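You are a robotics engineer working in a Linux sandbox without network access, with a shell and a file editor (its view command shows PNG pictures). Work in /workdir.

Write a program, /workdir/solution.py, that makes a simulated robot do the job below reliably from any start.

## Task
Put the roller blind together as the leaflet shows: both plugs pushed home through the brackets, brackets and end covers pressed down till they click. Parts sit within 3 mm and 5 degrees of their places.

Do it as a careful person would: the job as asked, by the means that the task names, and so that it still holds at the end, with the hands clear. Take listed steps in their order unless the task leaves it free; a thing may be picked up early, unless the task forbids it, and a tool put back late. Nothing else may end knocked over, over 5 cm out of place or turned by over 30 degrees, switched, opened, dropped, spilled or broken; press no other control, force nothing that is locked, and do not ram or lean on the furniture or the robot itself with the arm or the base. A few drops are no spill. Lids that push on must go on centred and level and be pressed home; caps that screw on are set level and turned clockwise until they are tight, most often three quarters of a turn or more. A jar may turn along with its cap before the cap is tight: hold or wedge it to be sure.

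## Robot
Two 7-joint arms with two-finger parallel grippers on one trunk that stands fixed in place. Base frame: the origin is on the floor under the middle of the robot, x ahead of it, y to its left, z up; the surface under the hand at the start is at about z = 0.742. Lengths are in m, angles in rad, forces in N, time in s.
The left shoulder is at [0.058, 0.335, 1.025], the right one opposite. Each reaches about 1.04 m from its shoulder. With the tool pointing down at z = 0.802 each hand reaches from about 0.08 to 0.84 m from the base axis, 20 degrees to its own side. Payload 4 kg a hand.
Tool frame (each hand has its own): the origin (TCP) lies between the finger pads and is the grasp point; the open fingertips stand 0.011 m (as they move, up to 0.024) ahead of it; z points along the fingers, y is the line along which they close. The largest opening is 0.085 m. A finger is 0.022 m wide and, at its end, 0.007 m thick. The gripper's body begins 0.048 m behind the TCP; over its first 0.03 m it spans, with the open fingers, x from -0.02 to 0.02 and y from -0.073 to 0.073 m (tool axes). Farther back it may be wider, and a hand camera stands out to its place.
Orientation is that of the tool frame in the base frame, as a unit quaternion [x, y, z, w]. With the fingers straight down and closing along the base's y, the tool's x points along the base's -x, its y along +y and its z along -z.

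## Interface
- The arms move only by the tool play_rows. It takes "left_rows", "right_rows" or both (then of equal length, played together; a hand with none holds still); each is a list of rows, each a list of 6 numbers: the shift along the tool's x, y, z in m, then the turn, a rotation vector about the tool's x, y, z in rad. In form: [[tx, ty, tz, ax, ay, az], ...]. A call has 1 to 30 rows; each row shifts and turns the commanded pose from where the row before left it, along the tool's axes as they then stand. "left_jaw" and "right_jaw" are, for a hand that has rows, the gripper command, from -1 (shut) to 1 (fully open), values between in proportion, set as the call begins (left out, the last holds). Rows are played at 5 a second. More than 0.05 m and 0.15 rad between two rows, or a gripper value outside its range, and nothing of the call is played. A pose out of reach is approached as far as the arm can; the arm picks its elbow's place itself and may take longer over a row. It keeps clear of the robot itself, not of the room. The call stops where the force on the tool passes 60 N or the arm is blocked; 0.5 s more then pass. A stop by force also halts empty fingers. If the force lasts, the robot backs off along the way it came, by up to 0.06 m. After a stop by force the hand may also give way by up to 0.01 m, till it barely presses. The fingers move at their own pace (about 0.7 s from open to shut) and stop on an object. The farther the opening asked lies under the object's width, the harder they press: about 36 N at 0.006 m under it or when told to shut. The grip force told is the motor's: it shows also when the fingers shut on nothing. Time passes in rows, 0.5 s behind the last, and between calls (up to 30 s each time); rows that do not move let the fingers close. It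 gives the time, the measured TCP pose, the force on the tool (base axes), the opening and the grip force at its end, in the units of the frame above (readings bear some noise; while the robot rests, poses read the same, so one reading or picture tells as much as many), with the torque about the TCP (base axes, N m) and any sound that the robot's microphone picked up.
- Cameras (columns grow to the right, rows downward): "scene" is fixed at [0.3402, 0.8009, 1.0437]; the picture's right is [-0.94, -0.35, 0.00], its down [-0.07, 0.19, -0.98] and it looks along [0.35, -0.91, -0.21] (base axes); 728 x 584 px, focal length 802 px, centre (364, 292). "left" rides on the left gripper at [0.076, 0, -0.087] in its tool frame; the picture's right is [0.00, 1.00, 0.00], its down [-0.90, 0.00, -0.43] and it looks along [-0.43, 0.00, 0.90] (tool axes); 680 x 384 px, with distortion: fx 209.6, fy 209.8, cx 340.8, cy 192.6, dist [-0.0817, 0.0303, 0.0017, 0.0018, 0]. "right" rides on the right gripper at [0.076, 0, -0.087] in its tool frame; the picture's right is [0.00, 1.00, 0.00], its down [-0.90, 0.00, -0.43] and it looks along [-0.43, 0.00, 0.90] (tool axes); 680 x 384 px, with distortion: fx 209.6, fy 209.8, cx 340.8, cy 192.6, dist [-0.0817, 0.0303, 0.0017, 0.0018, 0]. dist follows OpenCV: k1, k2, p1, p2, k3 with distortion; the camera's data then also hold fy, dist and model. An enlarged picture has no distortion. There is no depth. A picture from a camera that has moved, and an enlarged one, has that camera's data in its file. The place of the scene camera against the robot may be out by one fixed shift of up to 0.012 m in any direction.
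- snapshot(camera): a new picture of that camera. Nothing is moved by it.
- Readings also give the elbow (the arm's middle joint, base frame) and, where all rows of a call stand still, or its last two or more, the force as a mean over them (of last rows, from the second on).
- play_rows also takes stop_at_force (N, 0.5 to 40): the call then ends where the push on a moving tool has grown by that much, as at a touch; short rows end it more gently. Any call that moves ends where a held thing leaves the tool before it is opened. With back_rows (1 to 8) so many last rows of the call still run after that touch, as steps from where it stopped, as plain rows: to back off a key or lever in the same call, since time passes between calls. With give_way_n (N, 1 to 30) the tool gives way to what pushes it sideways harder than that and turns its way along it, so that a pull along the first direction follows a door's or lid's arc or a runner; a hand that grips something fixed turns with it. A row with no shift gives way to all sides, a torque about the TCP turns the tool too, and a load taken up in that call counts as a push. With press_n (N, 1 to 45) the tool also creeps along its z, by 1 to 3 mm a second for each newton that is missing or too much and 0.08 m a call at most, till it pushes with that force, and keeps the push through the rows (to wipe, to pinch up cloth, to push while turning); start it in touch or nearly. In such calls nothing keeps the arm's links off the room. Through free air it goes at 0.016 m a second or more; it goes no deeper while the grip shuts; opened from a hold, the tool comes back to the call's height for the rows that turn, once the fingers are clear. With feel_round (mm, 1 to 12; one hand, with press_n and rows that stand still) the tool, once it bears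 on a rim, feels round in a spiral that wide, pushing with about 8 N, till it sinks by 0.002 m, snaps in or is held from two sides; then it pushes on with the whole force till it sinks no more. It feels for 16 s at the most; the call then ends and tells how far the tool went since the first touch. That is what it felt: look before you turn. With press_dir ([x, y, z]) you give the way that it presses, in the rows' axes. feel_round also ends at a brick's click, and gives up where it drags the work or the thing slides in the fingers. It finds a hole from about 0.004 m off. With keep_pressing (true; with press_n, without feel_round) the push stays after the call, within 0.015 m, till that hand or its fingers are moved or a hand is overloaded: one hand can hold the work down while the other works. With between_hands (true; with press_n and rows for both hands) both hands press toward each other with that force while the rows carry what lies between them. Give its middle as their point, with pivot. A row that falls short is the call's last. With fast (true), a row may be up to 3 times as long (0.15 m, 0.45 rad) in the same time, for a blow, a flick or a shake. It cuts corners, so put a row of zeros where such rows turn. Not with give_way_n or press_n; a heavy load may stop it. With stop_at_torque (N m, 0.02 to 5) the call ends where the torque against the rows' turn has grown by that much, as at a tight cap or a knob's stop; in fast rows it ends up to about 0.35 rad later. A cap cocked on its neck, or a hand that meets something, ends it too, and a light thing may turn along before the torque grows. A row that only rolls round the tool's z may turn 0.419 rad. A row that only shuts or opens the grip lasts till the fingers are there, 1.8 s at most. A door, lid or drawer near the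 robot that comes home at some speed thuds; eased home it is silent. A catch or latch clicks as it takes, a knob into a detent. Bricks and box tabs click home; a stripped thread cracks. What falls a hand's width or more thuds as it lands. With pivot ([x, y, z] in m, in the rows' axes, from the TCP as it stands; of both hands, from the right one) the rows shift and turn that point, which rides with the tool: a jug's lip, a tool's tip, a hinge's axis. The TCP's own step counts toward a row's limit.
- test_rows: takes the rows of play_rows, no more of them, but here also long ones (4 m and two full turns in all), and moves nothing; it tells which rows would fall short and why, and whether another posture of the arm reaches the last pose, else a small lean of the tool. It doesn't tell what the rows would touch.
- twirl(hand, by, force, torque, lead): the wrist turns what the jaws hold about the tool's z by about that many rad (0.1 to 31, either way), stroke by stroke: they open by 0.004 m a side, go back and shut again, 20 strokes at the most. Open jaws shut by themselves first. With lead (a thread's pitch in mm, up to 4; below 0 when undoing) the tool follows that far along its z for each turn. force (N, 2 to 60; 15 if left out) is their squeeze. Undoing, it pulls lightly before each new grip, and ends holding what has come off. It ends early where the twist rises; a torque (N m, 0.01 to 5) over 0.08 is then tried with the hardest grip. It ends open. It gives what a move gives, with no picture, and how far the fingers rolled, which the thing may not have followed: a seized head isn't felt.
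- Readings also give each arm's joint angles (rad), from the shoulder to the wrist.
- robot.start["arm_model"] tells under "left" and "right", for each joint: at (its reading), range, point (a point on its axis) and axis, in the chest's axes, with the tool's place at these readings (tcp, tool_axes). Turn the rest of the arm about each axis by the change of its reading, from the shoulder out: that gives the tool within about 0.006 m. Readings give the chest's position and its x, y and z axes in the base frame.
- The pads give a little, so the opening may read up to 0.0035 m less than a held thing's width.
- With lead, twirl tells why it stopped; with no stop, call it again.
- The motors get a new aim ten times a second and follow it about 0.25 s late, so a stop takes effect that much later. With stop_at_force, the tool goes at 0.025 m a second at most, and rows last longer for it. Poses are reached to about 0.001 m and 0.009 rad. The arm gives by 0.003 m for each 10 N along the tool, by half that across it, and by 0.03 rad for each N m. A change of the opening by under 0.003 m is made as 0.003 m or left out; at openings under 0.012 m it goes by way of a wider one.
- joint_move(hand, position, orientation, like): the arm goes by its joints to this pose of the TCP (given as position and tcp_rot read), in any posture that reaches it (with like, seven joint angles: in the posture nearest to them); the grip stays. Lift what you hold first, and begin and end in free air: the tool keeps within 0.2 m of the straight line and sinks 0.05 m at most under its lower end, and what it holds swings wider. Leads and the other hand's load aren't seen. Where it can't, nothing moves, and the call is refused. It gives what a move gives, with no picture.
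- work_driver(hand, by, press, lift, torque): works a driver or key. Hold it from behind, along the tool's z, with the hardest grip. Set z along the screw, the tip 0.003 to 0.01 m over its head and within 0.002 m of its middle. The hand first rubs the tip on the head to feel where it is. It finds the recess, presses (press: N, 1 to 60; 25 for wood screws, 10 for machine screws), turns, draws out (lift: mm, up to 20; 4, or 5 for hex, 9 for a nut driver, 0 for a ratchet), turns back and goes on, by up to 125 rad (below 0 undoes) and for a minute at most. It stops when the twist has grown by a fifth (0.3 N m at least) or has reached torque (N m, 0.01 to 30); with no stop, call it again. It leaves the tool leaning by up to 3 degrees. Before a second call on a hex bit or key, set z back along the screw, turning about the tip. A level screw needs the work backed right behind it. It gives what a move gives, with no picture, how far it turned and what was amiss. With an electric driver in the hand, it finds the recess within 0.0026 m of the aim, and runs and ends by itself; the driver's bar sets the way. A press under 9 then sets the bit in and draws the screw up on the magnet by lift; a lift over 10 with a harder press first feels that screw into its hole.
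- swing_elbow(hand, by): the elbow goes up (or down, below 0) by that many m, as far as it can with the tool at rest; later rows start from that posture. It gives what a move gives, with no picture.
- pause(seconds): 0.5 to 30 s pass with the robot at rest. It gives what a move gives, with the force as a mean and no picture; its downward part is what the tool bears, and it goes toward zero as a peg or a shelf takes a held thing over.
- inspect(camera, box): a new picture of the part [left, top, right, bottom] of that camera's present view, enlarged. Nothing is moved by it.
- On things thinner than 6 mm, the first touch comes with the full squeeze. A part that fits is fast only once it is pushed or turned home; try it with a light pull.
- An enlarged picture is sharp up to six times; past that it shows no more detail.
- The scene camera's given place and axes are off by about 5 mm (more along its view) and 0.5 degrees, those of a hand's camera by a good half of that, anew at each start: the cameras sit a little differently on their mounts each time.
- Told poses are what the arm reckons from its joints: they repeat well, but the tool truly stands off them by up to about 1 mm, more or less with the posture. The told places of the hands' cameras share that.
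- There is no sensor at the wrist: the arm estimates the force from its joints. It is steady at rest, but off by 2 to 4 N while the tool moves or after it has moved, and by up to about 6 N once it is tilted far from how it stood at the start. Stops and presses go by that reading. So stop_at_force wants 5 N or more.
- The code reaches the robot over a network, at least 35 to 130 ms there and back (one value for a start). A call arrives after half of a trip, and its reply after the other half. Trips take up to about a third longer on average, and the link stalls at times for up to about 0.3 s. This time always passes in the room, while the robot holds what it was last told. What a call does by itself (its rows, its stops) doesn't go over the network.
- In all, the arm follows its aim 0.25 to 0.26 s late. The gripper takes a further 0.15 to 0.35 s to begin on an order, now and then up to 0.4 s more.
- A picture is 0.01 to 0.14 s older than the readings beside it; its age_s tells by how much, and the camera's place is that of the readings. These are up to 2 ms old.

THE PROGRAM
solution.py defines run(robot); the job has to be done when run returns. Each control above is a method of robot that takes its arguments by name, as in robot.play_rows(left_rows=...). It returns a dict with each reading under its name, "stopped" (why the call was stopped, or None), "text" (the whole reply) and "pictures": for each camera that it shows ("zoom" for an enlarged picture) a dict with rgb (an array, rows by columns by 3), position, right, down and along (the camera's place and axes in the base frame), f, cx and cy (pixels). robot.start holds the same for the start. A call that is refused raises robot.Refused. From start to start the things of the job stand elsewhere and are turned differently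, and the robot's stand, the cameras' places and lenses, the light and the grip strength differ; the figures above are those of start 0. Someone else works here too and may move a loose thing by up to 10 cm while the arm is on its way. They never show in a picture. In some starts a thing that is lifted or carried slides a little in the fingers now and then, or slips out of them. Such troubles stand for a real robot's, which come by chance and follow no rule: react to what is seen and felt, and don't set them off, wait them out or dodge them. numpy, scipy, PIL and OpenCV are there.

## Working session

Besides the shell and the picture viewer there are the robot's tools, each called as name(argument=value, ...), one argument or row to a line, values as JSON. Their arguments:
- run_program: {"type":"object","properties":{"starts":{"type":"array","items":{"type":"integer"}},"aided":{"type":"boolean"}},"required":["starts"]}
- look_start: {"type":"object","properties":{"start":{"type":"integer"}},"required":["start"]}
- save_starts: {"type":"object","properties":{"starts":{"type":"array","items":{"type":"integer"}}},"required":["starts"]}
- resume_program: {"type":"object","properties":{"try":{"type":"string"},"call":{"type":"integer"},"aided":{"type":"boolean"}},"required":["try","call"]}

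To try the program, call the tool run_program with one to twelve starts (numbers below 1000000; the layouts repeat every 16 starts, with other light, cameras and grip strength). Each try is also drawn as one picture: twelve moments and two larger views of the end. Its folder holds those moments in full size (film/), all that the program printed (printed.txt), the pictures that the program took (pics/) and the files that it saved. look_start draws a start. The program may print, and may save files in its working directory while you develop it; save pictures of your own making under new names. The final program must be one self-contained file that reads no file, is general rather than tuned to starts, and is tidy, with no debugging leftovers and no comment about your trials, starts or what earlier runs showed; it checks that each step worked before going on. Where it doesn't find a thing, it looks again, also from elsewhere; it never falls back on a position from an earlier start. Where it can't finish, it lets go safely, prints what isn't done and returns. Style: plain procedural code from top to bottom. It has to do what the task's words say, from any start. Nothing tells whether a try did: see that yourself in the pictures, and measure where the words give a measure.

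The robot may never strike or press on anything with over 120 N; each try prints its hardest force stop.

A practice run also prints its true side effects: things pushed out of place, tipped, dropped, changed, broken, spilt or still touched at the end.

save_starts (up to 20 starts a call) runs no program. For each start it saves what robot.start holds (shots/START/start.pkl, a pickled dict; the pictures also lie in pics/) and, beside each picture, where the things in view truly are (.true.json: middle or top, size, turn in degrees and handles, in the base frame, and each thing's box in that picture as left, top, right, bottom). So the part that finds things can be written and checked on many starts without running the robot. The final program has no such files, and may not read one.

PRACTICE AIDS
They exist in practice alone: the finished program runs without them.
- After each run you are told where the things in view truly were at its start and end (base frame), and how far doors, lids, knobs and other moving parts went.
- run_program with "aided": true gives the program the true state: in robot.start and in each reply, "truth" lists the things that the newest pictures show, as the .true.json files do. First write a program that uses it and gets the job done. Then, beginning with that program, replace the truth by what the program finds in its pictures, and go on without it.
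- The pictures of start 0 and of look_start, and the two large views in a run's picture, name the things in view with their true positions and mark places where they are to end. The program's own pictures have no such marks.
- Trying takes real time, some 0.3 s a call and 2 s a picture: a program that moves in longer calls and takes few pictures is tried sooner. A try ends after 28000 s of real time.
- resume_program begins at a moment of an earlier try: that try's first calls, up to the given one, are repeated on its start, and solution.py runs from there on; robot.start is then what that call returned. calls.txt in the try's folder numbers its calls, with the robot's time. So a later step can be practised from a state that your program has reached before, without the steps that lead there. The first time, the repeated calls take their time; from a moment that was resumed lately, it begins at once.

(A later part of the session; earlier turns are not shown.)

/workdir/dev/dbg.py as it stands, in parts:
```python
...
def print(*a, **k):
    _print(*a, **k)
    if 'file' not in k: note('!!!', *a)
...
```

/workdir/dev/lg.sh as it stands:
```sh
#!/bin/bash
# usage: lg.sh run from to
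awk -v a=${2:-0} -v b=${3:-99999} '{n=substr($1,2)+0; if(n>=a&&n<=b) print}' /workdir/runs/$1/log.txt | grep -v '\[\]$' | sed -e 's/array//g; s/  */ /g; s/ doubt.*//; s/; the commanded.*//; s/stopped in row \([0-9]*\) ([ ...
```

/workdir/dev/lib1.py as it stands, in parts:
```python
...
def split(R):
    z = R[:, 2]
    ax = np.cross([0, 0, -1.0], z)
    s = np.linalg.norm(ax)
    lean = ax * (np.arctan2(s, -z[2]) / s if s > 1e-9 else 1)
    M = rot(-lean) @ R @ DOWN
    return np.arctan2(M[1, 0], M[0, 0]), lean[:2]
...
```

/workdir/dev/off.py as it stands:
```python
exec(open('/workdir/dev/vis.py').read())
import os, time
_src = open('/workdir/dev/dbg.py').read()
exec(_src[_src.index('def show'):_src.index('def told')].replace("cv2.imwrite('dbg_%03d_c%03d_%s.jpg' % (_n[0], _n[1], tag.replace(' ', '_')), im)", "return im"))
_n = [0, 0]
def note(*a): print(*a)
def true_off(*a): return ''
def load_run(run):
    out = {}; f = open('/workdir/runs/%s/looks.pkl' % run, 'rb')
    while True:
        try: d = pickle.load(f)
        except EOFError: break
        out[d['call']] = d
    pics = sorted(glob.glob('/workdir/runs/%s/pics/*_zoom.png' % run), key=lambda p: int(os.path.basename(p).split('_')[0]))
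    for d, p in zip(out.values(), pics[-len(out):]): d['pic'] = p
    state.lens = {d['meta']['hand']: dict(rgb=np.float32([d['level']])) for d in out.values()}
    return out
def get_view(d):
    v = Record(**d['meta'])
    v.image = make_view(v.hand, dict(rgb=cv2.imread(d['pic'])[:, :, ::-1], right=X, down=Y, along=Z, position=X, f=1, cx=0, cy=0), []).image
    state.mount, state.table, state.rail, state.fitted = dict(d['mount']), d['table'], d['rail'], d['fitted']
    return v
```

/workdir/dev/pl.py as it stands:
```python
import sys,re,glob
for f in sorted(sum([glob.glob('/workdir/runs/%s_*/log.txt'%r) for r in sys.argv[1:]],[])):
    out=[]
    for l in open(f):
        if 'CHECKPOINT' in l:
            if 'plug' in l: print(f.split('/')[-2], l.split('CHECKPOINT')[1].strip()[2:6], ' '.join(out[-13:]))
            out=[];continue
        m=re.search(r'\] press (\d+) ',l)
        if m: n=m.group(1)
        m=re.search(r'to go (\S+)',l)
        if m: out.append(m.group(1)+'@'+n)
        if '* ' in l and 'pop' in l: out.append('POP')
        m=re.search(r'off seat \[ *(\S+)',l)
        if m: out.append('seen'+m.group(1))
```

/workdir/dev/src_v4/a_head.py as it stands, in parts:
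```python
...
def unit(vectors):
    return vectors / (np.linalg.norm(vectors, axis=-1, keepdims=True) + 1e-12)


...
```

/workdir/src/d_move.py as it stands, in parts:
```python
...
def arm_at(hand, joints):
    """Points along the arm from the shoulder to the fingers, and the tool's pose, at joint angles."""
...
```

run_program(
  starts=[33,35,40,42,43,44,32,34,38,39],
  aided=true,
)

```text
start 33: the program ran to its end; ended at 1506 s after 609 calls; force stops 0; side effects: none; picture: runs/041_start33/film.png
truly, at the start (base frame, m): blind rail middle [0.539, 0.136, 0.757], turned -96.0 degrees; blind roller middle [0.384, 0.105, 0.776], turned -100.0 degrees; spring plug middle [0.563, 0.407, 0.765], turned -131.0 degrees; idle plug middle [0.496, -0.106, 0.765], turned 17.0 degrees; blind bracket middle [0.638, 0.232, 0.779], turned -91.0 degrees; blind bracket middle [0.637, 0.182, 0.779], turned -91.0 degrees; end cover middle [0.637, 0.014, 0.76], turned 104.0 degrees; end cover middle [0.567, -0.196, 0.76], turned -149.0 degrees; plug rest middle [0.428, -0.137, 0.756], turned 84.0 degrees; plug rest middle [0.48, 0.372, 0.756], turned 84.0 degrees; data module middle [0.486, -0.306, 0.766], turned -96.0 degrees; switch module middle [0.576, -0.315, 0.766], turned -96.0 degrees; backup power module middle [0.397, -0.297, 0.766], turned -96.0 degrees; roller rest middle [0.384, 0.105, 0.753], turned -100.0 degrees; bracket rest middle [0.638, 0.207, 0.754], turned -91.0 degrees; power module middle [0.478, -0.386, 0.766], turned -96.0 degrees
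truly, at the end (base frame, m): blind rail middle [0.539, 0.137, 0.757], turned -95.0 degrees; blind roller middle [0.539, 0.137, 0.784], turned -95.0 degrees; spring plug middle [0.554, 0.293, 0.784], turned -95.0 degrees; idle plug middle [0.523, -0.032, 0.784], turned -95.0 degrees; blind bracket middle [0.523, -0.036, 0.779], turned -95.0 degrees; end cover middle [0.522, -0.043, 0.785], turned -96.0 degrees; end cover middle [0.556, 0.317, 0.785], turned 84.0 degrees; socket strip cover middle [0.353, -0.629, 0.765], turned -96.0 degrees; water filter middle [0.141, 0.719, 0.802], turned -6.0 degrees; socket strip base middle [0.482, -0.642, 0.768], turned -96.0 degrees; network module middle [0.389, -0.376, 0.766], turned -96.0 degrees; power module middle [0.478, -0.386, 0.766], turned -96.0 degrees; plug rest middle [0.48, 0.372, 0.756], turned 84.0 degrees; backup power module middle [0.397, -0.297, 0.766], turned -96.0 degrees; cup grid middle [0.029, 0.701, 0.755], turned -6.0 degrees; screen module middle [0.568, -0.395, 0.766], turned -96.0 degrees
Trying again: the bracket slipped out of the fingers
Trying again: the bracket slipped out of the fingers
Trying again: the bracket slipped out of the fingers
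Trying again: the fingers missed the bracket
Trying again: the cover slipped out of the fingers

start 35: the program ran to its end; ended at 1071 s after 460 calls; force stops 0; side effects: none; picture: runs/041_start35/film.png
truly, at the start (base frame, m): blind rail middle [0.604, 0.25, 0.757], turned 91.0 degrees; blind roller middle [0.522, 0.115, 0.776], turned -92.0 degrees; spring plug middle [0.424, 0.424, 0.765], turned -36.0 degrees; idle plug middle [0.528, -0.197, 0.765], turned -40.0 degrees; blind bracket middle [0.721, 0.286, 0.779], turned -73.0 degrees; blind bracket middle [0.735, 0.238, 0.779], turned -73.0 degrees; end cover middle [0.704, -0.088, 0.761], turned -55.0 degrees; end cover middle [0.597, -0.024, 0.761], turned -174.0 degrees; plug rest middle [0.516, 0.436, 0.756], turned 67.0 degrees; plug rest middle [0.504, -0.121, 0.756], turned -91.0 degrees; roller rest middle [0.522, 0.115, 0.754], turned -92.0 degrees; bracket rest middle [0.728, 0.262, 0.754], turned -73.0 degrees; backup power module middle [0.485, -0.273, 0.767], turned -91.0 degrees
truly, at the end (base frame, m): blind rail middle [0.604, 0.249, 0.757], turned 93.0 degrees; blind roller middle [0.604, 0.249, 0.784], turned -87.0 degrees; spring plug middle [0.596, 0.405, 0.784], turned -87.0 degrees; idle plug middle [0.613, 0.08, 0.784], turned -88.0 degrees; blind bracket middle [0.613, 0.075, 0.779], turned -87.0 degrees; end cover middle [0.614, 0.069, 0.786], turned -87.0 degrees; end cover middle [0.595, 0.43, 0.786], turned 92.0 degrees; socket strip cover middle [0.468, -0.608, 0.766], turned -91.0 degrees; plug rest middle [0.516, 0.436, 0.756], turned 67.0 degrees; network module middle [0.483, -0.353, 0.767], turned -91.0 degrees; cup grid middle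 [0.039, 0.692, 0.756], turned -1.0 degrees; socket strip base middle [0.598, -0.611, 0.768], turned -91.0 degrees; tank lid middle [0.138, 0.87, 0.756], turned -1.0 degrees; power module middle [0.573, -0.355, 0.767], turned -91.0 degrees; backup power module middle [0.485, -0.273, 0.767], turned -91.0 degrees; screw rest middle [0.462, -0.883, 0.756], turned -91.0 degrees
Trying again: the rail is not where it seemed to be

start 40: the program ran to its end; ended at 986 s after 439 calls; force stops 0; side effects: none; picture: runs/041_start40/film.png
truly, at the start (base frame, m): blind rail middle [0.447, 0.206, 0.752], turned -93.0 degrees; blind roller middle [0.329, 0.171, 0.771], turned -80.0 degrees; spring plug middle [0.434, 0.511, 0.76], turned -25.0 degrees; idle plug middle [0.554, -0.051, 0.76], turned 8.0 degrees; blind bracket middle [0.559, 0.309, 0.774], turned -108.0 degrees; blind bracket middle [0.544, 0.261, 0.774], turned -108.0 degrees; end cover middle [0.56, 0.171, 0.756], turned -109.0 degrees; end cover middle [0.452, -0.126, 0.756], turned 53.0 degrees; plug rest middle [0.336, 0.452, 0.751], turned 92.0 degrees; plug rest middle [0.358, -0.069, 0.751], turned -88.0 degrees; roller rest middle [0.329, 0.171, 0.749], turned -80.0 degrees; backup power module middle [0.349, -0.222, 0.762], turned -88.0 degrees; bracket rest middle [0.552, 0.285, 0.749], turned -108.0 degrees; data module middle [0.439, -0.218, 0.762], turned -88.0 degrees; switch module middle [0.529, -0.215, 0.762], turned -88.0 degrees; network module middle [0.352, -0.302, 0.762], turned -88.0 degrees
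truly, at the end (base frame, m): blind rail middle [0.445, 0.208, 0.752], turned -93.0 degrees; blind roller middle [0.446, 0.207, 0.779], turned -93.0 degrees; spring plug middle [0.453, 0.364, 0.779], turned -92.0 degrees; idle plug middle [0.437, 0.039, 0.779], turned -93.0 degrees; blind bracket middle [0.453, 0.382, 0.774], turned -92.0 degrees; blind bracket middle [0.437, 0.034, 0.774], turned -93.0 degrees; end cover middle [0.437, 0.028, 0.781], turned 87.0 degrees; end cover middle [0.454, 0.389, 0.781], turned 88.0 degrees; socket strip cover middle [0.352, -0.557, 0.761], turned -88.0 degrees; plug rest middle [0.336, 0.452, 0.751], turned 92.0 degrees; socket strip base middle [0.482, -0.552, 0.763], turned -88.0 degrees; network module middle [0.352, -0.302, 0.762], turned -88.0 degrees; screw rest middle [0.363, -0.832, 0.751], turned -88.0 degrees; phone charger middle [0.453, -0.828, 0.78], turned -88.0 degrees; power module middle [0.442, -0.298, 0.762], turned -88.0 degrees; plug rest middle [0.513, -0.826, 0.755], turned -88.0 degrees

start 42: the program ran to its end; ended at 962 s after 421 calls; force stops 0; side effects: none; picture: runs/041_start42/film.png
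truly, at the start (base frame, m): blind rail middle [0.481, 0.262, 0.747], turned -86.0 degrees; blind roller middle [0.351, 0.238, 0.766], turned -86.0 degrees; spring plug middle [0.307, 0.487, 0.755], turned 119.0 degrees; idle plug middle [0.481, -0.004, 0.755], turned 97.0 degrees; blind bracket middle [0.598, 0.416, 0.769], turned -101.0 degrees; blind bracket middle [0.588, 0.367, 0.769], turned -101.0 degrees; end cover middle [0.63, 0.256, 0.75], turned 35.0 degrees; end cover middle [0.595, 0.097, 0.75], turned 25.0 degrees; plug rest middle [0.424, -0.045, 0.746], turned -86.0 degrees; roller rest middle [0.351, 0.238, 0.743], turned -86.0 degrees; backup power module middle [0.419, -0.199, 0.756], turned -86.0 degrees; plug rest middle [0.391, 0.474, 0.746], turned 93.0 degrees; data module middle [0.509, -0.193, 0.756], turned -86.0 degrees; switch module middle [0.598, -0.187, 0.756], turned -86.0 degrees; network module middle [0.424, -0.278, 0.756], turned -86.0 degrees; bracket rest middle [0.593, 0.391, 0.744], turned -101.0 degrees
truly, at the end (base frame, m): blind rail middle [0.479, 0.257, 0.747], turned -85.0 degrees; blind roller middle [0.479, 0.257, 0.774], turned -85.0 degrees; spring plug middle [0.465, 0.413, 0.774], turned -85.0 degrees; idle plug middle [0.495, 0.088, 0.774], turned -85.0 degrees; blind bracket middle [0.464, 0.431, 0.769], turned -85.0 degrees; blind bracket middle [0.495, 0.084, 0.769], turned -85.0 degrees; end cover middle [0.463, 0.437, 0.775], turned 94.0 degrees; end cover middle [0.496, 0.077, 0.775], turned -84.0 degrees; socket strip cover middle [0.431, -0.533, 0.755], turned -86.0 degrees; plug rest middle [0.391, 0.474, 0.746], turned 93.0 degrees; socket strip base middle [0.561, -0.525, 0.758], turned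 -86.0 degrees; screw rest middle [0.449, -0.808, 0.746], turned 94.0 degrees; phone charger middle [0.539, -0.802, 0.774], turned -86.0 degrees; network module middle [0.424, -0.278, 0.756], turned -86.0 degrees; roller rest middle [0.351, 0.238, 0.743], turned -86.0 degrees; water filter middle [-0.003, 0.761, 0.792], turned 4.0 degrees

start 43: the program ran to its end; ended at 1461 s after 609 calls; force stops 0; side effects: none; picture: runs/041_start43/film.png
truly, at the start (base frame, m): blind rail middle [0.411, 0.088, 0.757], turned -93.0 degrees; blind roller middle [0.309, 0.116, 0.776], turned -92.0 degrees; spring plug middle [0.279, 0.424, 0.765], turned -78.0 degrees; idle plug middle [0.269, -0.122, 0.765], turned 83.0 degrees; blind bracket middle [0.591, 0.228, 0.779], turned -80.0 degrees; blind bracket middle [0.6, 0.179, 0.779], turned -80.0 degrees; end cover middle [0.505, -0.003, 0.761], turned 171.0 degrees; end cover middle [0.538, -0.133, 0.761], turned 154.0 degrees; plug rest middle [0.356, 0.347, 0.756], turned 89.0 degrees; plug rest middle [0.347, -0.175, 0.756], turned -91.0 degrees; roller rest middle [0.309, 0.116, 0.754], turned -92.0 degrees; bracket rest middle [0.596, 0.203, 0.754], turned -80.0 degrees; data module middle [0.42, -0.328, 0.767], turned -91.0 degrees; backup power module middle [0.33, -0.327, 0.767], turned -91.0 degrees
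truly, at the end (base frame, m): blind rail middle [0.41, 0.092, 0.757], turned -93.0 degrees; blind roller middle [0.411, 0.091, 0.784], turned -93.0 degrees; spring plug middle [0.42, 0.247, 0.785], turned -93.0 degrees; idle plug middle [0.4, -0.078, 0.784], turned -94.0 degrees; blind bracket middle [0.4, -0.083, 0.779], turned -94.0 degrees; end cover middle [0.421, 0.272, 0.786], turned 86.0 degrees; end cover middle [0.4, -0.089, 0.786], turned -93.0 degrees; socket strip cover middle [0.314, -0.662, 0.766], turned -91.0 degrees; network module middle [0.328, -0.407, 0.767], turned -91.0 degrees; socket strip base middle [0.444, -0.664, 0.769], turned -91.0 degrees; power module middle [0.418, -0.408, 0.767], turned -91.0 degrees; plug rest middle [0.356, 0.347, 0.756], turned 89.0 degrees; backup power module middle [0.33, -0.327, 0.767], turned -91.0 degrees; screen module middle [0.508, -0.41, 0.767], turned -91.0 degrees; data module middle [0.42, -0.328, 0.767], turned -91.0 degrees; water filter middle [-0.011, 0.664, 0.802], turned -1.0 degrees
Trying again: the bracket did not stay where it was laid
Trying again: the fingers missed the roller
Trying again: no cover is to be seen
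Trying again: the fingers met something over the cover
Trying again: the fingers met something over the cover

start 44: the program ran to its end; ended at 2129 s after 855 calls; force stops 1, the hardest at 60 N; side effects: none; picture: runs/041_start44/film.png
truly, at the start (base frame, m): blind rail middle [0.63, 0.087, 0.746], turned 92.0 degrees; blind roller middle [0.516, 0.092, 0.765], turned -96.0 degrees; spring plug middle [0.468, 0.355, 0.754], turned 27.0 degrees; idle plug middle [0.477, -0.213, 0.754], turned 42.0 degrees; blind bracket middle [0.751, 0.22, 0.768], turned -125.0 degrees; blind bracket middle [0.722, 0.179, 0.768], turned -125.0 degrees; end cover middle [0.732, 0.045, 0.749], turned -72.0 degrees; end cover middle [0.793, -0.143, 0.749], turned 142.0 degrees; plug rest middle [0.556, -0.193, 0.745], turned -89.0 degrees; plug rest middle [0.545, 0.329, 0.745], turned 91.0 degrees; roller rest middle [0.516, 0.092, 0.742], turned -96.0 degrees; backup power module middle [0.545, -0.345, 0.755], turned -89.0 degrees; data module middle [0.635, -0.343, 0.755], turned -89.0 degrees; switch module middle [0.725, -0.341, 0.755], turned -89.0 degrees; bracket rest middle [0.736, 0.199, 0.743], turned -125.0 degrees; network module middle [0.546, -0.425, 0.755], turned -89.0 degrees
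truly, at the end (base frame, m): blind rail middle [0.631, 0.088, 0.746], turned 91.0 degrees; blind roller middle [0.632, 0.087, 0.773], turned -89.0 degrees; spring plug middle [0.63, 0.244, 0.773], turned -89.0 degrees; idle plug middle [0.634, -0.082, 0.773], turned -89.0 degrees; end cover middle [0.629, 0.269, 0.775], turned 90.0 degrees; end cover middle [0.634, -0.093, 0.775], turned -89.0 degrees; water filter middle [0.165, 0.631, 0.791], turned 1.0 degrees; cup grid middle [0.056, 0.599, 0.744], turned 1.0 degrees; socket strip cover middle [0.542, -0.681, 0.755], turned -89.0 degrees; tank lid middle [0.147, 0.781, 0.744], turned 1.0 degrees; network module middle [0.546, -0.425, 0.755], turned -89.0 degrees; water tank middle [0.042, 0.779, 0.799], turned 1.0 degrees; backup power module middle [0.545, -0.345, 0.755], turned -89.0 degrees; drip tray middle [-0.044, 0.597, 0.748], turned 1.0 degrees; plug rest middle [0.545, 0.329, 0.745], turned 91.0 degrees; power module middle [0.636, -0.423, 0.755], turned -89.0 degrees
Trying again: the bracket slipped out of the fingers
Trying again: the bracket slipped out of the fingers
Trying again: the bracket slipped out of the fingers
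Trying again: the fingers missed the bracket
Trying again: no bracket is to be seen
Trying again: the bracket slipped out of the fingers
Trying again: the bracket slipped out of the fingers
Trying again: the cover slipped out of the fingers
Trying again: the right arm finds no way
Trying again: the right arm finds no way
Trying again: no cover is to be seen

start 32: the program ran to its end; ended at 1061 s after 470 calls; force stops 0; side effects: none; picture: runs/041_start32/film.png
truly, at the start (base frame, m): blind rail middle [0.646, 0.036, 0.751], turned -90.0 degrees; blind roller middle [0.504, 0.071, 0.77], turned -98.0 degrees; spring plug middle [0.691, 0.341, 0.759], turned -157.0 degrees; idle plug middle [0.654, -0.238, 0.759], turned -104.0 degrees; blind bracket middle [0.746, 0.218, 0.773], turned -84.0 degrees; blind bracket middle [0.751, 0.168, 0.773], turned -84.0 degrees; end cover middle [0.737, 0.049, 0.755], turned 159.0 degrees; end cover middle [0.731, -0.165, 0.755], turned 45.0 degrees; plug rest middle [0.561, 0.321, 0.75], turned 87.0 degrees; roller rest middle [0.504, 0.071, 0.748], turned -98.0 degrees; plug rest middle [0.529, -0.2, 0.75], turned -93.0 degrees; bracket rest middle [0.748, 0.193, 0.748], turned -84.0 degrees; backup power module middle [0.505, -0.351, 0.761], turned -93.0 degrees
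truly, at the end (base frame, m): blind rail middle [0.646, 0.036, 0.751], turned -90.0 degrees; blind roller middle [0.646, 0.036, 0.778], turned -90.0 degrees; spring plug middle [0.646, 0.192, 0.778], turned -91.0 degrees; idle plug middle [0.646, -0.133, 0.778], turned -90.0 degrees; end cover middle [0.646, 0.217, 0.78], turned 90.0 degrees; end cover middle [0.646, -0.144, 0.78], turned -89.0 degrees; water filter middle [0.208, 0.654, 0.796], turned -3.0 degrees; socket strip cover middle [0.475, -0.685, 0.76], turned -93.0 degrees; cup grid middle [0.096, 0.631, 0.75], turned -3.0 degrees; network module middle [0.5, -0.431, 0.761], turned -93.0 degrees; tank lid middle [0.202, 0.805, 0.75], turned -3.0 degrees; water tank middle [0.097, 0.811, 0.805], turned -3.0 degrees; backup power module middle [0.505, -0.351, 0.761], turned -93.0 degrees; drip tray middle [-0.004, 0.637, 0.753], turned -3.0 degrees; power module middle [0.59, -0.436, 0.761], turned -93.0 degrees; socket strip base middle [0.604, -0.692, 0.762], turned -93.0 degrees

start 34: the program ran to its end; ended at 1726 s after 671 calls; force stops 0; side effects: none; picture: runs/041_start34/film.png
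truly, at the start (base frame, m): blind rail middle [0.518, 0.053, 0.748], turned -91.0 degrees; blind roller middle [0.401, 0.05, 0.767], turned -92.0 degrees; spring plug middle [0.367, 0.382, 0.756], turned 72.0 degrees; idle plug middle [0.605, -0.236, 0.756], turned 90.0 degrees; blind bracket middle [0.603, 0.279, 0.77], turned -59.0 degrees; blind bracket middle [0.628, 0.236, 0.77], turned -59.0 degrees; end cover middle [0.651, 0.099, 0.751], turned 77.0 degrees; end cover middle [0.663, -0.14, 0.751], turned -163.0 degrees; plug rest middle [0.463, -0.19, 0.747], turned -89.0 degrees; plug rest middle [0.401, 0.315, 0.747], turned 66.0 degrees; roller rest middle [0.401, 0.05, 0.744], turned -92.0 degrees; bracket rest middle [0.616, 0.257, 0.745], turned -59.0 degrees; backup power module middle [0.45, -0.343, 0.757], turned -89.0 degrees; data module middle [0.54, -0.341, 0.757], turned -89.0 degrees; switch module middle [0.63, -0.34, 0.757], turned -89.0 degrees; network module middle [0.452, -0.423, 0.757], turned -89.0 degrees
truly, at the end (base frame, m): blind rail middle [0.518, 0.053, 0.748], turned -92.0 degrees; blind roller middle [0.518, 0.053, 0.775], turned -91.0 degrees; spring plug middle [0.522, 0.209, 0.775], turned -91.0 degrees; idle plug middle [0.513, -0.117, 0.775], turned -92.0 degrees; blind bracket middle [0.513, -0.122, 0.77], turned -92.0 degrees; end cover middle [0.523, 0.234, 0.776], turned -92.0 degrees; end cover middle [0.513, -0.128, 0.776], turned 89.0 degrees; socket strip cover middle [0.446, -0.678, 0.756], turned -89.0 degrees; network module middle [0.452, -0.423, 0.757], turned -89.0 degrees; water filter middle [0.078, 0.637, 0.793], turned 1.0 degrees; backup power module middle [0.45, -0.343, 0.757], turned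 -89.0 degrees; power module middle [0.542, -0.421, 0.757], turned -89.0 degrees; plug rest middle [0.405, 0.312, 0.747], turned 64.0 degrees; socket strip base middle [0.576, -0.676, 0.759], turned -89.0 degrees; tank lid middle [0.06, 0.786, 0.746], turned 1.0 degrees; data module middle [0.54, -0.341, 0.757], turned -89.0 degrees
Trying again: the bracket slipped out of the fingers
Trying again: the fingers missed the bracket
Trying again: the fingers met something over the bracket
Trying again: the fingers met something over the bracket
Trying again: the fingers missed the bracket
Trying again: the cover slipped out of the fingers
Trying again: the cover slipped out of the fingers

start 38: the program ran to its end; ended at 1067 s after 454 calls; force stops 0; side effects: none; picture: runs/041_start38/film.png
truly, at the start (base frame, m): blind rail middle [0.602, 0.032, 0.743], turned -100.0 degrees; blind roller middle [0.467, 0.023, 0.762], turned -97.0 degrees; spring plug middle [0.47, 0.345, 0.751], turned -124.0 degrees; idle plug middle [0.673, -0.241, 0.752], turned 24.0 degrees; blind bracket middle [0.759, 0.121, 0.765], turned -98.0 degrees; blind bracket middle [0.752, 0.071, 0.765], turned -98.0 degrees; end cover middle [0.722, -0.076, 0.747], turned -24.0 degrees; end cover middle [0.733, -0.165, 0.747], turned 112.0 degrees; plug rest middle [0.483, -0.239, 0.759], turned -97.0 degrees; plug rest middle [0.542, 0.272, 0.742], turned 83.0 degrees; roller rest middle [0.467, 0.023, 0.74], turned -97.0 degrees; data module middle [0.54, -0.406, 0.753], turned -97.0 degrees; backup power module middle [0.45, -0.396, 0.753], turned -97.0 degrees; switch module middle [0.629, -0.417, 0.753], turned -97.0 degrees; bracket rest middle [0.755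, 0.096, 0.741], turned -98.0 degrees
truly, at the end (base frame, m): blind rail middle [0.602, 0.03, 0.743], turned -100.0 degrees; blind roller middle [0.602, 0.03, 0.77], turned -100.0 degrees; idle plug middle [0.573, -0.137, 0.77], turned -100.0 degrees; blind bracket middle [0.572, -0.142, 0.766], turned -100.0 degrees; end cover middle [0.632, 0.208, 0.772], turned 80.0 degrees; end cover middle [0.571, -0.148, 0.772], turned -99.0 degrees; water filter middle [0.207, 0.623, 0.789], turned -7.0 degrees; network module middle [0.441, -0.476, 0.753], turned -97.0 degrees; socket strip cover middle [0.402, -0.728, 0.752], turned -97.0 degrees; cup grid middle [0.094, 0.606, 0.742], turned -7.0 degrees; backup power module middle [0.45, -0.396, 0.753], turned -97.0 degrees; tank lid middle [0.209, 0.774, 0.742], turned -7.0 degrees; power module middle [0.531, -0.486, 0.753], turned -97.0 degrees; water tank middle [0.104, 0.786, 0.797], turned -7.0 degrees; data module middle [0.54, -0.406, 0.753], turned -97.0 degrees; socket strip base middle [0.531, -0.743, 0.755], turned -97.0 degrees
Trying again: the bracket slipped out of the fingers

start 39: the program ran to its end; ended at 1090 s after 444 calls; force stops 0; side effects: none; picture: runs/041_start39/film.png
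truly, at the start (base frame, m): blind rail middle [0.57, 0.103, 0.754], turned -95.0 degrees; blind roller middle [0.436, 0.114, 0.773], turned -96.0 degrees; spring plug middle [0.554, 0.362, 0.762], turned -135.0 degrees; idle plug middle [0.356, -0.021, 0.762], turned 83.0 degrees; blind bracket middle [0.73, 0.141, 0.776], turned -116.0 degrees; blind bracket middle [0.708, 0.096, 0.776], turned -116.0 degrees; end cover middle [0.727, -0.049, 0.757], turned -125.0 degrees; end cover middle [0.575, -0.175, 0.757], turned 176.0 degrees; plug rest middle [0.448, -0.155, 0.753], turned -95.0 degrees; plug rest middle [0.449, 0.381, 0.753], turned 110.0 degrees; roller rest middle [0.436, 0.114, 0.75], turned -96.0 degrees; backup power module middle [0.419, -0.306, 0.763], turned -95.0 degrees; data module middle [0.509, -0.314, 0.763], turned -95.0 degrees; switch module middle [0.599, -0.322, 0.763], turned -95.0 degrees; bracket rest middle [0.719, 0.119, 0.751], turned -116.0 degrees; network module middle [0.413, -0.386, 0.763], turned -95.0 degrees
truly, at the end (base frame, m): blind rail middle [0.568, 0.101, 0.754], turned -96.0 degrees; blind roller middle [0.568, 0.101, 0.781], turned -96.0 degrees; spring plug middle [0.585, 0.257, 0.781], turned -96.0 degrees; idle plug middle [0.55, -0.067, 0.781], turned -97.0 degrees; blind bracket middle [0.55, -0.072, 0.776], turned -96.0 degrees; end cover middle [0.549, -0.078, 0.783], turned -96.0 degrees; end cover middle [0.588, 0.281, 0.783], turned 83.0 degrees; socket strip cover middle [0.381, -0.639, 0.763], turned -95.0 degrees; network module middle [0.413, -0.386, 0.763], turned -95.0 degrees; socket strip base middle [0.51, -0.65, 0.765], turned -95.0 degrees; plug rest middle [0.449, 0.381, 0.753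], turned 110.0 degrees; power module middle [0.502, -0.393, 0.763], turned -95.0 degrees; backup power module middle [0.419, -0.306, 0.763], turned -95.0 degrees; cup grid middle [0.036, 0.686, 0.752], turned -5.0 degrees; data module middle [0.509, -0.314, 0.763], turned -95.0 degrees; tank lid middle [0.147, 0.857, 0.752], turned -5.0 degrees
```

```bash
cd /workdir && for s in 44 34 43 33 35; do cp -r runs/041_start$s keep/; done; python3 dev/pl.py 041 | sed 's/041_start//' | awk '{printf "%s %s", $1,$2; for(i=NF-6;i<=NF;i++) if(i>2) printf " %s",$i; print ""}'; grep -c "pop" runs/041_*/log.txt | tr '\n' ' '; df -h /workdir | tail -1
```

```text
32 spri 2.6@6 1.0@4 -0.7@4 -1.7@4 -1.6@5 -1.8@6 seen0.1
32 idle 6.8@9 2.7@6 0.7@4 -0.5@4 -0.5@4 -0.6@6 seen0.2
33 spri 11.7@12 5.7@10 2.4@7 0.0@4 -0.5@4 -0.7@5 seen0.1
33 idle 3.7@8 1.3@5 0.1@4 -0.6@4 -1.1@6 -1.3@7 seen0.3
34 spri 7.1@8 3.5@5 0.9@4 -0.5@4 -0.5@4 -0.5@5 seen0.1
34 idle 2.8@6 0.2@4 -1.1@4 -2.9@4 -2.9@4 -2.9@5 seen0.2
35 spri 9.0@14 4.8@11 1.7@8 -0.5@5 -0.2@4 -0.6@5 seen0.2
35 idle 4.8@8 2.0@5 0.4@4 -1.1@4 -1.2@4 -1.2@5 seen0.3
38 spri 12.7@7 7.8@4 3.9@4 0.1@4 -0.0@4 -0.2@5 seen0.
38 idle 14.3@14 9.2@14 4.6@12 1.3@9 -0.8@6 -3.2@4 seen0.3
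39 spri 3.7@8 1.7@5 0.2@4 -0.6@4 -0.6@5 -0.5@7 seen0.3
39 idle 6.8@17 3.4@14 0.8@11 -0.9@9 -1.3@9 -1.2@10 seen0.5
40 spri 6.9@7 3.8@4 1.4@4 -0.5@4 -0.4@4 -0.8@5 seen-0.1
40 idle 1.2@10 -1.1@7 -2.0@5 -2.4@6 -2.8@8 -2.9@9 seen0.2
42 spri 8.2@10 3.9@7 0.6@4 -0.7@4 -0.7@4 -0.7@5 seen0.
42 idle 4.2@11 1.1@8 -0.5@5 -1.2@5 -1.4@6 -1.8@8 seen0.4
43 spri 2.7@9 1.3@6 -0.2@6 -1.7@6 -1.8@6 -1.7@8 seen0.
43 idle 6.0@11 2.4@8 0.5@5 -0.5@5 -0.7@6 -0.4@7 seen0.2
44 spri 5.7@4 2.6@4 0.7@4 -1.5@4 -1.6@4 -1.9@5 seen-0.1
44 idle 2.6@8 1.3@5 -0.1@6 -0.7@6 -1.0@7 -1.1@9 seen0.1
runs/041_start32/log.txt:0 runs/041_start33/log.txt:0 runs/041_start34/log.txt:0 runs/041_start35/log.txt:0 runs/041_start38/log.txt:0 runs/041_start39/log.txt:0 runs/041_start40/log.txt:0 runs/041_start42/log.txt:0 runs/041_start43/log.txt:0 runs/041_start44/log.txt:0 /dev/vda        252G  7.1G   75G   9% /
```

```bash
cd /workdir && W=150 dev/lg.sh 041_start44 | grep -E '!!!|REFUSED|RISK|examine|\* |laid|plan|LOST|CHECK' | head -70
```

```text
[49 145s] plan bracket right [14] cost 0.24 None
[77 200s] * play_rows heard: snap
[89 226s] CHECKPOINT ('bracket', -1)
[91 230s] plan bracket right [14] cost 0.50 None
[99 253s] !!! Trying again: the bracket slipped out of the fingers
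[126 325s] examine bracket 0.84 0.32 [702.2 262.6 742.2] [144.4 -75.8 -17.3] true[ 0.8 -0.7 -0.5]
[126 325s] plan bracket left [16] cost 4.58 [551. -84.4 739.2] [120. -90. 0.]
[141 385s] !!! Trying again: the bracket slipped out of the fingers
[142 388s] * play_rows stop3: the held thing left the tool
[161 448s] plan bracket right [15] cost 3.19 None
[173 488s] !!! Trying again: the bracket slipped out of the fingers
[183 508s] RISK left room -0.019 low 0.247 arm 0.447 1 [672.9 310.9 995.9] [ 0. -11.5 180. ]
[190 542s] plan bracket right [] cost 5.38 [ 701.4 -178.3 739.6] [138.9 88.8 44.5]
[198 566s] * play_rows stop1: the force on the tool passed its limit at 60 N (the readings are from after the
[199 568s] !!! Trying again: the fingers missed the bracket
[239 714s] !!! Trying again: no bracket is to be seen
[255 776s] plan bracket right [] cost 5.20 [ 722.6 -198.2 739.6] [145.8 89. 47.6]
[267 814s] !!! Trying again: the bracket slipped out of the fingers
[284 858s] plan bracket right [15] cost 0.51 None
[286 861s] RISK right room -0.011 low 0.093 arm 0.670 2 [ 704.1 -191.5 876.2] [ 50.1 -51.2 179.1]
[297 884s] REFUSED joint_move it found no way there; nothing moved right [ 0.45 -0.11 0.98] [-0.22 0.4 -0.42 1.88 -0.65 0.91 -1.31] [ 0.67 -0.66 -0.23
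[298 884s] REFUSED joint_move it found no way there; nothing moved right [ 0.7 -0.32 0.91] [-0.16 0.59 -0.22 1.79 0.47 0.12 -1.1 ] [ 0.89 -0.31 0.29 -
[301 894s] !!! Trying again: the bracket slipped out of the fingers
[318 942s] plan bracket right [16] cost 2.11 [ 695.6 -171. 739.2] [ 30. -90. 0.]
[332 980s] laid [0.5 0.3 1.7][ 0.1 -0. -0.2] F [ 0. -2.4 1.9] gap 44.0 stops so far: 1, the hardest at 60 N stop26: touch
[337 985s] plan bracket right [15] cost 0.19 None
[368 1048s] * play_rows heard: snap
[380 1074s] CHECKPOINT ('bracket', 1)
[382 1080s] plan roller right [0] cost 0.06 None
[422 1163s] CHECKPOINT ('roller', 0)
[424 1166s] plan spring plug left [1] cost 0.08 None
[487 1286s] CHECKPOINT ('spring plug', -1)
[496 1310s] examine idle plug 0.81 0.60 [ 472.5 -199.1 755.9] [-126. 14.6 -0. ] true[ 1.9 -0.3 -0.1]
[496 1310s] plan idle plug right [2] cost 0.17 None
[559 1440s] CHECKPOINT ('idle plug', 1)
[562 1448s] plan cover right [8] cost 1.70 [740. 0. 748.1] [90. 90. 0.]
[577 1491s] laid [ 1.1 -0.2 1. ][-0.2 -0.2 -0.1] F [ 0. -1.7 0.6] gap 50.9 stops so far: 1, the hardest at 60 N stop29: touch
[582 1496s] plan cover left [3] cost 0.32 None
[631 1601s] * play_rows heard: snap
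[644 1636s] CHECKPOINT ('cover', -1)
[648 1650s] plan cover right [3] cost 1.64 None
[658 1676s] !!! Trying again: the cover slipped out of the fingers
[676 1722s] plan cover right [3] cost 0.63 None
[689 1749s] REFUSED joint_move it found no way there; nothing moved right [ 0.45 -0.11 0.98] [-0.21 0.39 -0.42 1.88 -0.66 0.9 -1.3 ] [ 0.67 -0.66 -0.2
[690 1749s] REFUSED joint_move it found no way there; nothing moved right [ 0.73 -0.28 0.9 ] [ 0.01 0.66 -0.13 1.63 0.39 0.23 -1.27] [ 0.87 -0.38 0.28
[691 1749s] REFUSED joint_move it found no way there; nothing moved right [ 0.83 -0.22 0.92] [ 0.12 0.79 0.02 1.51 0.91 -0.1 -1.26] [ 0.9 -0.08 0.42 -
[691 1749s] !!! Trying again: the right arm finds no way
[694 1761s] laid [ 2.3 1. -0.3][ 0. -0.1 0.1] F [-1.2 -3.3 5.4] gap 51.2 stops so far: 1, the hardest at 60 N
[715 1810s] plan cover right [3] cost 2.15 None
[728 1837s] REFUSED joint_move it found no way there; nothing moved right [ 0.45 -0.11 0.98] [-0.21 0.4 -0.42 1.88 -0.66 0.9 -1.3 ] [ 0.67 -0.66 -0.23
[729 1837s] REFUSED joint_move it found no way there; nothing moved right [ 0.74 -0.28 0.9 ] [ 0.02 0.66 -0.12 1.62 0.4 0.24 -1.29] [ 0.87 -0.39 0.28 
[730 1837s] REFUSED joint_move it found no way there; nothing moved right [ 0.83 -0.22 0.92] [ 0.13 0.8 0.03 1.5 0.92 -0.1 -1.28] [ 0.89 -0.09 0.42 -0
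[730 1837s] !!! Trying again: the right arm finds no way
[733 1849s] laid [2.5 0.9 0.7][-0.1 -0.1 -0.1] F [ 0.2 -3.5 6.1] gap 50.9 stops so far: 1, the hardest at 60 N
[761 1908s] !!! Trying again: no cover is to be seen
[778 1973s] plan cover right [3] cost 1.65 [ 700. -160. 761.7] [60. 0. 0.]
[791 2004s] REFUSED joint_move it found no way there; nothing moved right [ 0.45 -0.17 0.98] [-0. 0.17 -0. 2.18 -1. 0.69 -1.33] [-0.47 0.82 0.16 0.28]
[792 2004s] REFUSED joint_move it found no way there; nothing moved right [ 0.71 -0.32 0.93] [ 0.12 0.55 0.09 1.77 0.24 0.13 -1.31] [ 0.82 -0.46 0.31 
[798 2027s] laid [0.7 1. 0.6][ 0. -0.1 0.1] F [ 0.1 -2.7 0.6] gap 50.9 stops so far: 1, the hardest at 60 N stop27: touch
[803 2032s] plan cover right [0] cost 0.08 None
[833 2093s] * play_rows heard: snap
[846 2121s] CHECKPOINT ('cover', 1)
```

```bash
cd /workdir && W=170 dev/lg.sh 041_start44 89 302 | grep -v -E "rail \[|REFUSED" | head -60; sed -n '95,100p;136,143p;168,174p;195,200p' runs/041_start44/calls.txt | tr '\n' ';'
```

```text
[89 226s] off seat [-0.1 0.1 -0.1][ 0.5 -0.1 0.3] clicks 1
[89 226s] CHECKPOINT ('bracket', -1)
[91 230s] refind bracket left 0.87 [-0.8 0. 0.2][ 0.3 -0.1 0.4] true[-0.1 -0.7 4. ]
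[91 230s] plan bracket right [14] cost 0.50 None
[95 244s] refind bracket right 0.64 [0.8 0.2 0.1][ 2.2 -1.7 -0.8] true[-0. -1.4 4. ]
[97 248s] down [ 0.8 -0.2 -0.2][-0.2 0.1 -0.2] F [ 0.7 -2.7 0.8] gap 62.1
[98 250s] grip [-0.1 0.1 -0.4][-0.1 0.2 -0.2] F [ 0.5 -2.3 0.1] gap 43.2
[99 253s] !!! Trying again: the bracket slipped out of the fingers
[114 280s] bracket [(0.61, 0.09, 0.21, ([0.71, 0.25])), (0.51, 0.1, 0.16, ([0.55, 0.22])), (0.55, 0.2, 0.14, ([ 0.64, -0.35])), (0.47, 0.13, 0.13, ([ 0.8 , -0.14]))]
[118 311s] refind bracket left 0.49 [-1.8 0.4 0.7][-2.3 -1.9 -6. ] true[-2.2 -2.4 -1.9]
[126 325s] examine bracket 0.84 0.32 [702.2 262.6 742.2] [144.4 -75.8 -17.3] true[ 0.8 -0.7 -0.5]
[126 325s] plan bracket left [16] cost 4.58 [551. -84.4 739.2] [120. -90. 0.]
[131 356s] refind bracket left 0.83 [ 0.2 -0.2 0.5][-0.4 0.4 -0.2] true[ 1. -1. 0.1]
[133 360s] down [-0. 0.4 -1. ][ 0.3 -0.2 0.1] F [ 0.2 -1.5 2.4] gap 62.4
[134 362s] grip [-0.2 0.5 -0.1][ 0.2 -0.1 0.1] F [-1.3 0.3 1.4] gap 44.0
[141 385s] !!! Trying again: the bracket slipped out of the fingers
[142 388s] * play_rows stop3: the held thing left the tool
[157 423s] bracket [(0.85, 0.27, 0.67, ([ 0.57, -0.1 ])), (0.56, 0.16, 0.19, ([ 0.8 , -0.14])), (0.66, 0.17, 0.16, ([ 0.66, -0.33])), (0.37, 0.05, 0.12, ([ 0.53, -0.05]))
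[161 448s] refind bracket right 0.77 [ 1.5 -3.5 -1.1][-0.8 -0.1 0.1] true[ 3.6 -3.6 0.8]
[161 448s] plan bracket right [15] cost 3.19 None
[166 467s] refind bracket right 0.81 [-1.9 2.6 0. ][0.2 0.1 0. ] true[ 1.7 -1. 0.8]
[168 471s] down [-0. -0.1 0. ][-0.3 -0.2 -0. ] F [-1.7 -3.5 0.8] gap 62.4
[169 473s] grip [ 0.4 -0.3 0.3][-0.2 0.1 -0.1] F [-2.1 -3.7 -0.6] gap 43.5
[173 488s] !!! Trying again: the bracket slipped out of the fingers
[183 508s] RISK left room -0.019 low 0.247 arm 0.447 1 [672.9 310.9 995.9] [ 0. -11.5 180. ]
[186 510s] bracket [(0.91, 0.15, 0.37, ([ 0.57, -0.08])), (0.5, 0.12, 0.26, ([ 0.53, -0.05])), (0.51, 0.22, 0.19, ([ 0.71, -0.34])), (0.53, 0.21, 0.16, ([ 0.73, -0.36]))]
[190 542s] refind bracket right 0.78 [ 0.2 -3. -1.1][-0.9 -0.6 0.4] true[ 3. -3.7 1.3]
[190 542s] plan bracket right [] cost 5.38 [ 701.4 -178.3 739.6] [138.9 88.8 44.5]
[195 561s] refind bracket right 0.83 [-2.2 3.3 -0.2][ 0.8 1. -0.6] true[ 0.6 -0.4 0.8]
[197 565s] down [-0. -0.2 -0.4][-0.1 0.2 0.2] F [-1.5 -0.6 3.1] gap 68.5
[198 566s] * play_rows stop1: the force on the tool passed its limit at 60 N (the readings are from after the
[198 566s] grip [ 3.1 -0.8 7.8][ 0.3 -0.6 0. ] F [-1.5 -1.3 1.6] gap 24.0 stops so far: 1, the hardest at 60 N stop1: the force on the tool passed its limit 
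[199 568s] !!! Trying again: the fingers missed the bracket
[214 600s] bracket [(0.88, 0.35, 0.73, ([ 0.53, -0.04])), (0.89, 0.3, 0.57, ([ 0.53, -0. ])), (0.8, 0.24, 0.42, ([0.54, 0.03])), (0.6, 0.18, 0.16, ([ 0.66, -0.34]))]
[217 622s] refind bracket right 0.41 [ 0.3 -0.1 -0. ][-0.3 0.9 1.6] true[-41.3 27.7 32.4]
[225 664s] refind bracket right 0.37 [-0.7 -0.2 -0. ][-0. 0.7 1.8] true[-39.9 61.9 34.2]
[233 703s] refind bracket right 0.39 [ 2.1 -1.7 0.1][-0.4 0. 3.6] true[-33.5 93.6 31.9]
[239 714s] !!! Trying again: no bracket is to be seen
[251 758s] bracket [(0.85, 0.41, 0.97, ([ 0.57, -0.06])), (0.46, 0.12, 0.12, ([ 0.64, -0.34])), (0.47, 0.11, 0.11, ([ 0.66, -0.32])), (0.43, 0.07, 0.1, ([0.54, 0.08]))]
[255 776s] refind bracket right 0.79 [ 1. -3.6 -0.9][-0.6 -0.6 0.2] true[ 2.5 -3.4 1.1]
[255 776s] plan bracket right [] cost 5.20 [ 722.6 -198.2 739.6] [145.8 89. 47.6]
[260 793s] refind bracket right 0.78 [-2.3 3.8 0.2][-0.5 1.1 -0.7] true[-0. 0.4 1.4]
[262 797s] down [ 0. -0.1 -0.2][-0.1 -0.1 -0. ] F [-0.9 -0.5 0.9] gap 75.2 stops so far: 1, the hardest at 60 N
[263 799s] grip [-0.1 -0.2 -0.1][-0.1 -0.1 -0. ] F [-0.9 -0.6 0.9] gap 57.6 stops so far: 1, the hardest at 60 N
[267 814s] !!! Trying again: the bracket slipped out of the fingers
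[280 838s] bracket [(0.86, 0.43, 1.06, ([ 0.71, -0.18])), (0.64, 0.28, 0.33, ([ 0.66, -0.35])), (0.76, 0.22, 0.22, ([0.55, 0.21])), (0.64, 0.18, 0.18, ([0.55, 0.16]))]
[284 858s] refind bracket right 0.78 [-0.5 -3.3 -1.1][-0.9 0.2 0.4] true[ 1.2 -4. 0.6]
[284 858s] plan bracket right [15] cost 0.51 None
[286 861s] RISK right room -0.011 low 0.093 arm 0.670 2 [ 704.1 -191.5 876.2] [ 50.1 -51.2 179.1]
[290 874s] refind bracket right 0.78 [0.6 2.6 0.7][-0.1 0.4 -0.7] true[ 1.5 -1.2 1.5]
[292 878s] down [ 0. -1.1 0.6][ 0.3 0.2 -0.1] F [-1.4 -1.6 1.9] gap 62.1 stops so far: 1, the hardest at 60 N
[293 880s] grip [ 0.2 -0.4 0.4][ 0.3 0.2 -0.1] F [-1.5 -2.3 1.7] gap 43.5 stops so far: 1, the hardest at 60 N
[301 894s] !!! Trying again: the bracket slipped out of the fingers
95 244.4 s inspect;96 245.5 s play_rows;97 248.2 s play_rows;98 249.9 s play_rows;99 251.2 s play_rows;100 253.2 s pause;136 363.4 s play_rows;137 365.0 s play_rows;138 366.1 s play_rows;139 368.8 s joint_move;140 372.5 s joint_move;141 376.6 s play_rows;142 383.0 s play_rows;143 385.1 s pause;168 467.1 s play_rows;169 467.1 s inspect;170 468.1 s play_rows;171 470.9 s play_rows;172 472.7 s play_rows;173 474.5 s play_rows;174 476.2 s play_rows;195 546.0 s play_rows;196 547.1 s play_rows;197 558.1 s joint_move;198 561.2 s play_rows;199 561.3 s inspect;200 562.3 s play_rows;
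```

```bash
cd /workdir && cat > /tmp/t.py <<'E'
exec(open('/workdir/dev/off.py').read())
import re
for f in sorted(glob.glob('/workdir/runs/0[34][0-9]_*/log.txt')):
    for l in open(f):
        if 'REFUSED joint' not in l: continue
        hand = 'left' if ' left ' in l else 'right'
        A = [np.array(x.split(), float) for x in re.findall(r'\[([-\d. ]+)\]', l)]
        p, like, q, j0 = A[-4:]
        P = np.array([arm_at(hand, j)[1][:3, 3] for j in np.linspace(j0, like, 21)])
        d = unit(P[-1] - P[0]); t = np.clip((P - P[0]) @ d, 0, np.linalg.norm(P[-1] - P[0]))
        dev = np.linalg.norm(P - P[0] - t[:, None] * d, axis=1).max()
        print(f.split('/')[-2], l.split()[0], 'dev %.2f sink %.3f' % (dev, min(P[0, 2], P[-1, 2]) - P[:, 2].min()), j0[[0, 3, 4, 5, 6]], like[[0, 3, 4, 5, 6]])
E
python3 /tmp/t.py
```

```text
030_start0 [385 dev 0.02 sink 0.000 [ 0.34  1.21 -0.93  0.53  1.37] [ 0.08  0.64 -0.46  1.19 -1.61]
030_start14 [394 dev 0.19 sink 0.000 [ 0.31  1.36 -0.33  1.06 -1.34] [ 1.03  2.09 -1.49 -1.21  0.58]
030_start14 [396 dev 0.01 sink 0.000 [ 0.65  1.73 -0.92 -0.09 -0.36] [ 1.03  2.09 -1.49 -1.21  0.58]
030_start14 [468 dev 0.16 sink 0.030 [0.6  0.73 0.48 1.28 1.65] [ 0.04  1.76  1.27 -0.92 -0.51]
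030_start14 [470 dev 0.01 sink 0.003 [0.31 1.26 0.85 0.17 0.6 ] [ 0.04  1.76  1.27 -0.92 -0.51]
030_start6 [765 dev 0.00 sink 0.000 [-0.13  1.22 -0.6   0.92 -1.36] [-0.12  1.   -0.5   1.1   1.73]
030_start6 [836 dev 0.03 sink 0.000 [ 0.06  1.88 -0.41 -0.42  0.5 ] [-0.43  2.   -0.7   0.82 -1.32]
030_start7 [602 dev 0.14 sink 0.000 [ 1.11  1.99 -1.34 -0.46  0.94] [-0.4   1.18 -0.45  1.34 -1.04]
030_start7 [603 dev 0.04 sink 0.000 [ 1.11  1.99 -1.34 -0.46  0.94] [ 0.35  1.58 -0.9   0.44 -0.05]
035_start13 [326 dev 0.15 sink 0.001 [ 0.72  1.48 -1.4  -0.83  1.1 ] [-0.34  1.11 -0.47  1.32 -1.12]
035_start13 [327 dev 0.05 sink 0.000 [ 0.72  1.48 -1.4  -0.83  1.1 ] [ 0.19  1.3  -0.94  0.24 -0.01]
035_start15 [382 dev 0.05 sink 0.004 [ 0.49  1.51 -1.13 -0.39  1.  ] [ 0.05  1.46 -0.44  0.72 -1.55]
035_start15 [383 dev 0.01 sink 0.002 [ 0.49  1.51 -1.13 -0.39  1.  ] [ 0.27  1.49 -0.79  0.17 -0.27]
035_start4 [344 dev 0.14 sink 0.018 [-0.04  1.81  1.36 -0.44 -0.64] [ 0.06  1.52 -0.51  1.24 -1.15]
041_start32 [367 dev 0.11 sink 0.000 [ 1.05  2.08 -1.25 -0.42  0.88] [-0.35  1.23 -0.35  1.11 -1.33]
041_start32 [368 dev 0.04 sink 0.000 [ 1.05  2.08 -1.25 -0.42  0.88] [ 0.35  1.66 -0.8   0.34 -0.23]
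041_start33 [232 dev 0.02 sink 0.018 [ 0.62  1.65 -1.13 -0.42  0.95] [-0.    1.8  -0.8   0.66 -1.25]
041_start33 [233 dev 0.01 sink 0.000 [ 0.62  1.65 -1.13 -0.42  0.95] [ 0.31  1.72 -0.96  0.12 -0.15]
041_start33 [481 dev 0.25 sink 0.018 [0.32 1.07 0.26 1.71 0.15] [-0.23  2.35  1.64 -0.93 -0.63]
041_start33 [483 dev 0.02 sink 0.000 [ 0.04  1.72  0.94  0.38 -0.22] [-0.23  2.35  1.64 -0.93 -0.63]
041_start34 [269 dev 0.21 sink 0.000 [-1.8   1.97  0.05  0.97  0.77] [ 0.57  0.87 -0.31  1.38 -0.12]
041_start35 [355 dev 0.16 sink 0.000 [ 1.05  2.08 -1.25 -0.42  0.87] [-0.61  1.16 -0.44  1.38 -1.01]
041_start35 [356 dev 0.04 sink 0.000 [ 1.05  2.08 -1.25 -0.42  0.87] [ 0.22  1.62 -0.84  0.48 -0.07]
041_start35 [424 dev 0.04 sink 0.029 [ 0.58  1.96 -1.02 -0.54  0.56] [ 0.14  1.18 -0.37  0.89 -1.67]
041_start35 [425 dev 0.01 sink 0.000 [ 0.58  1.96 -1.02 -0.54  0.56] [ 0.36  1.57 -0.69  0.18 -0.56]
041_start40 [320 dev 0.06 sink 0.053 [1.39 1.94 0.73 0.66 0.59] [ 0.03  1.72 -0.16  0.81 -0.11]
041_start42 [383 dev 0.30 sink 0.000 [ 0.29  2.18  1.8  -1.07 -0.77] [0.87 1.   0.26 1.65 0.71]
041_start42 [384 dev 0.01 sink 0.000 [ 0.29  2.18  1.8  -1.07 -0.77] [ 0.58  1.59  1.03  0.29 -0.03]
041_start44 [297 dev 0.13 sink 0.000 [-0.1   1.71  1.59 -0.66 -0.89] [-0.22  1.88 -0.65  0.91 -1.31]
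041_start44 [298 dev 0.06 sink 0.000 [-0.1   1.71  1.59 -0.66 -0.89] [-0.16  1.79  0.47  0.12 -1.1 ]
041_start44 [689 dev 0.16 sink 0.000 [ 0.24  1.38  1.44 -0.43 -1.24] [-0.21  1.88 -0.66  0.9  -1.3 ]
041_start44 [690 dev 0.06 sink 0.000 [ 0.24  1.38  1.44 -0.43 -1.24] [ 0.01  1.63  0.39  0.23 -1.27]
041_start44 [691 dev 0.02 sink 0.000 [ 0.24  1.38  1.44 -0.43 -1.24] [ 0.12  1.51  0.91 -0.1  -1.26]
041_start44 [728 dev 0.16 sink 0.000 [ 0.25  1.37  1.45 -0.43 -1.27] [-0.21  1.88 -0.66  0.9  -1.3 ]
041_start44 [729 dev 0.06 sink 0.000 [ 0.25  1.37  1.45 -0.43 -1.27] [ 0.02  1.62  0.4   0.24 -1.29]
041_start44 [730 dev 0.02 sink 0.000 [ 0.25  1.37  1.45 -0.43 -1.27] [ 0.13  1.5   0.92 -0.1  -1.28]
041_start44 [791 dev 0.18 sink 0.000 [ 0.25  1.36  1.47 -0.43 -1.29] [-0.    2.18 -1.    0.69 -1.33]
041_start44 [792 dev 0.07 sink 0.000 [ 0.25  1.36  1.47 -0.43 -1.29] [ 0.12  1.77  0.24  0.13 -1.31]
```

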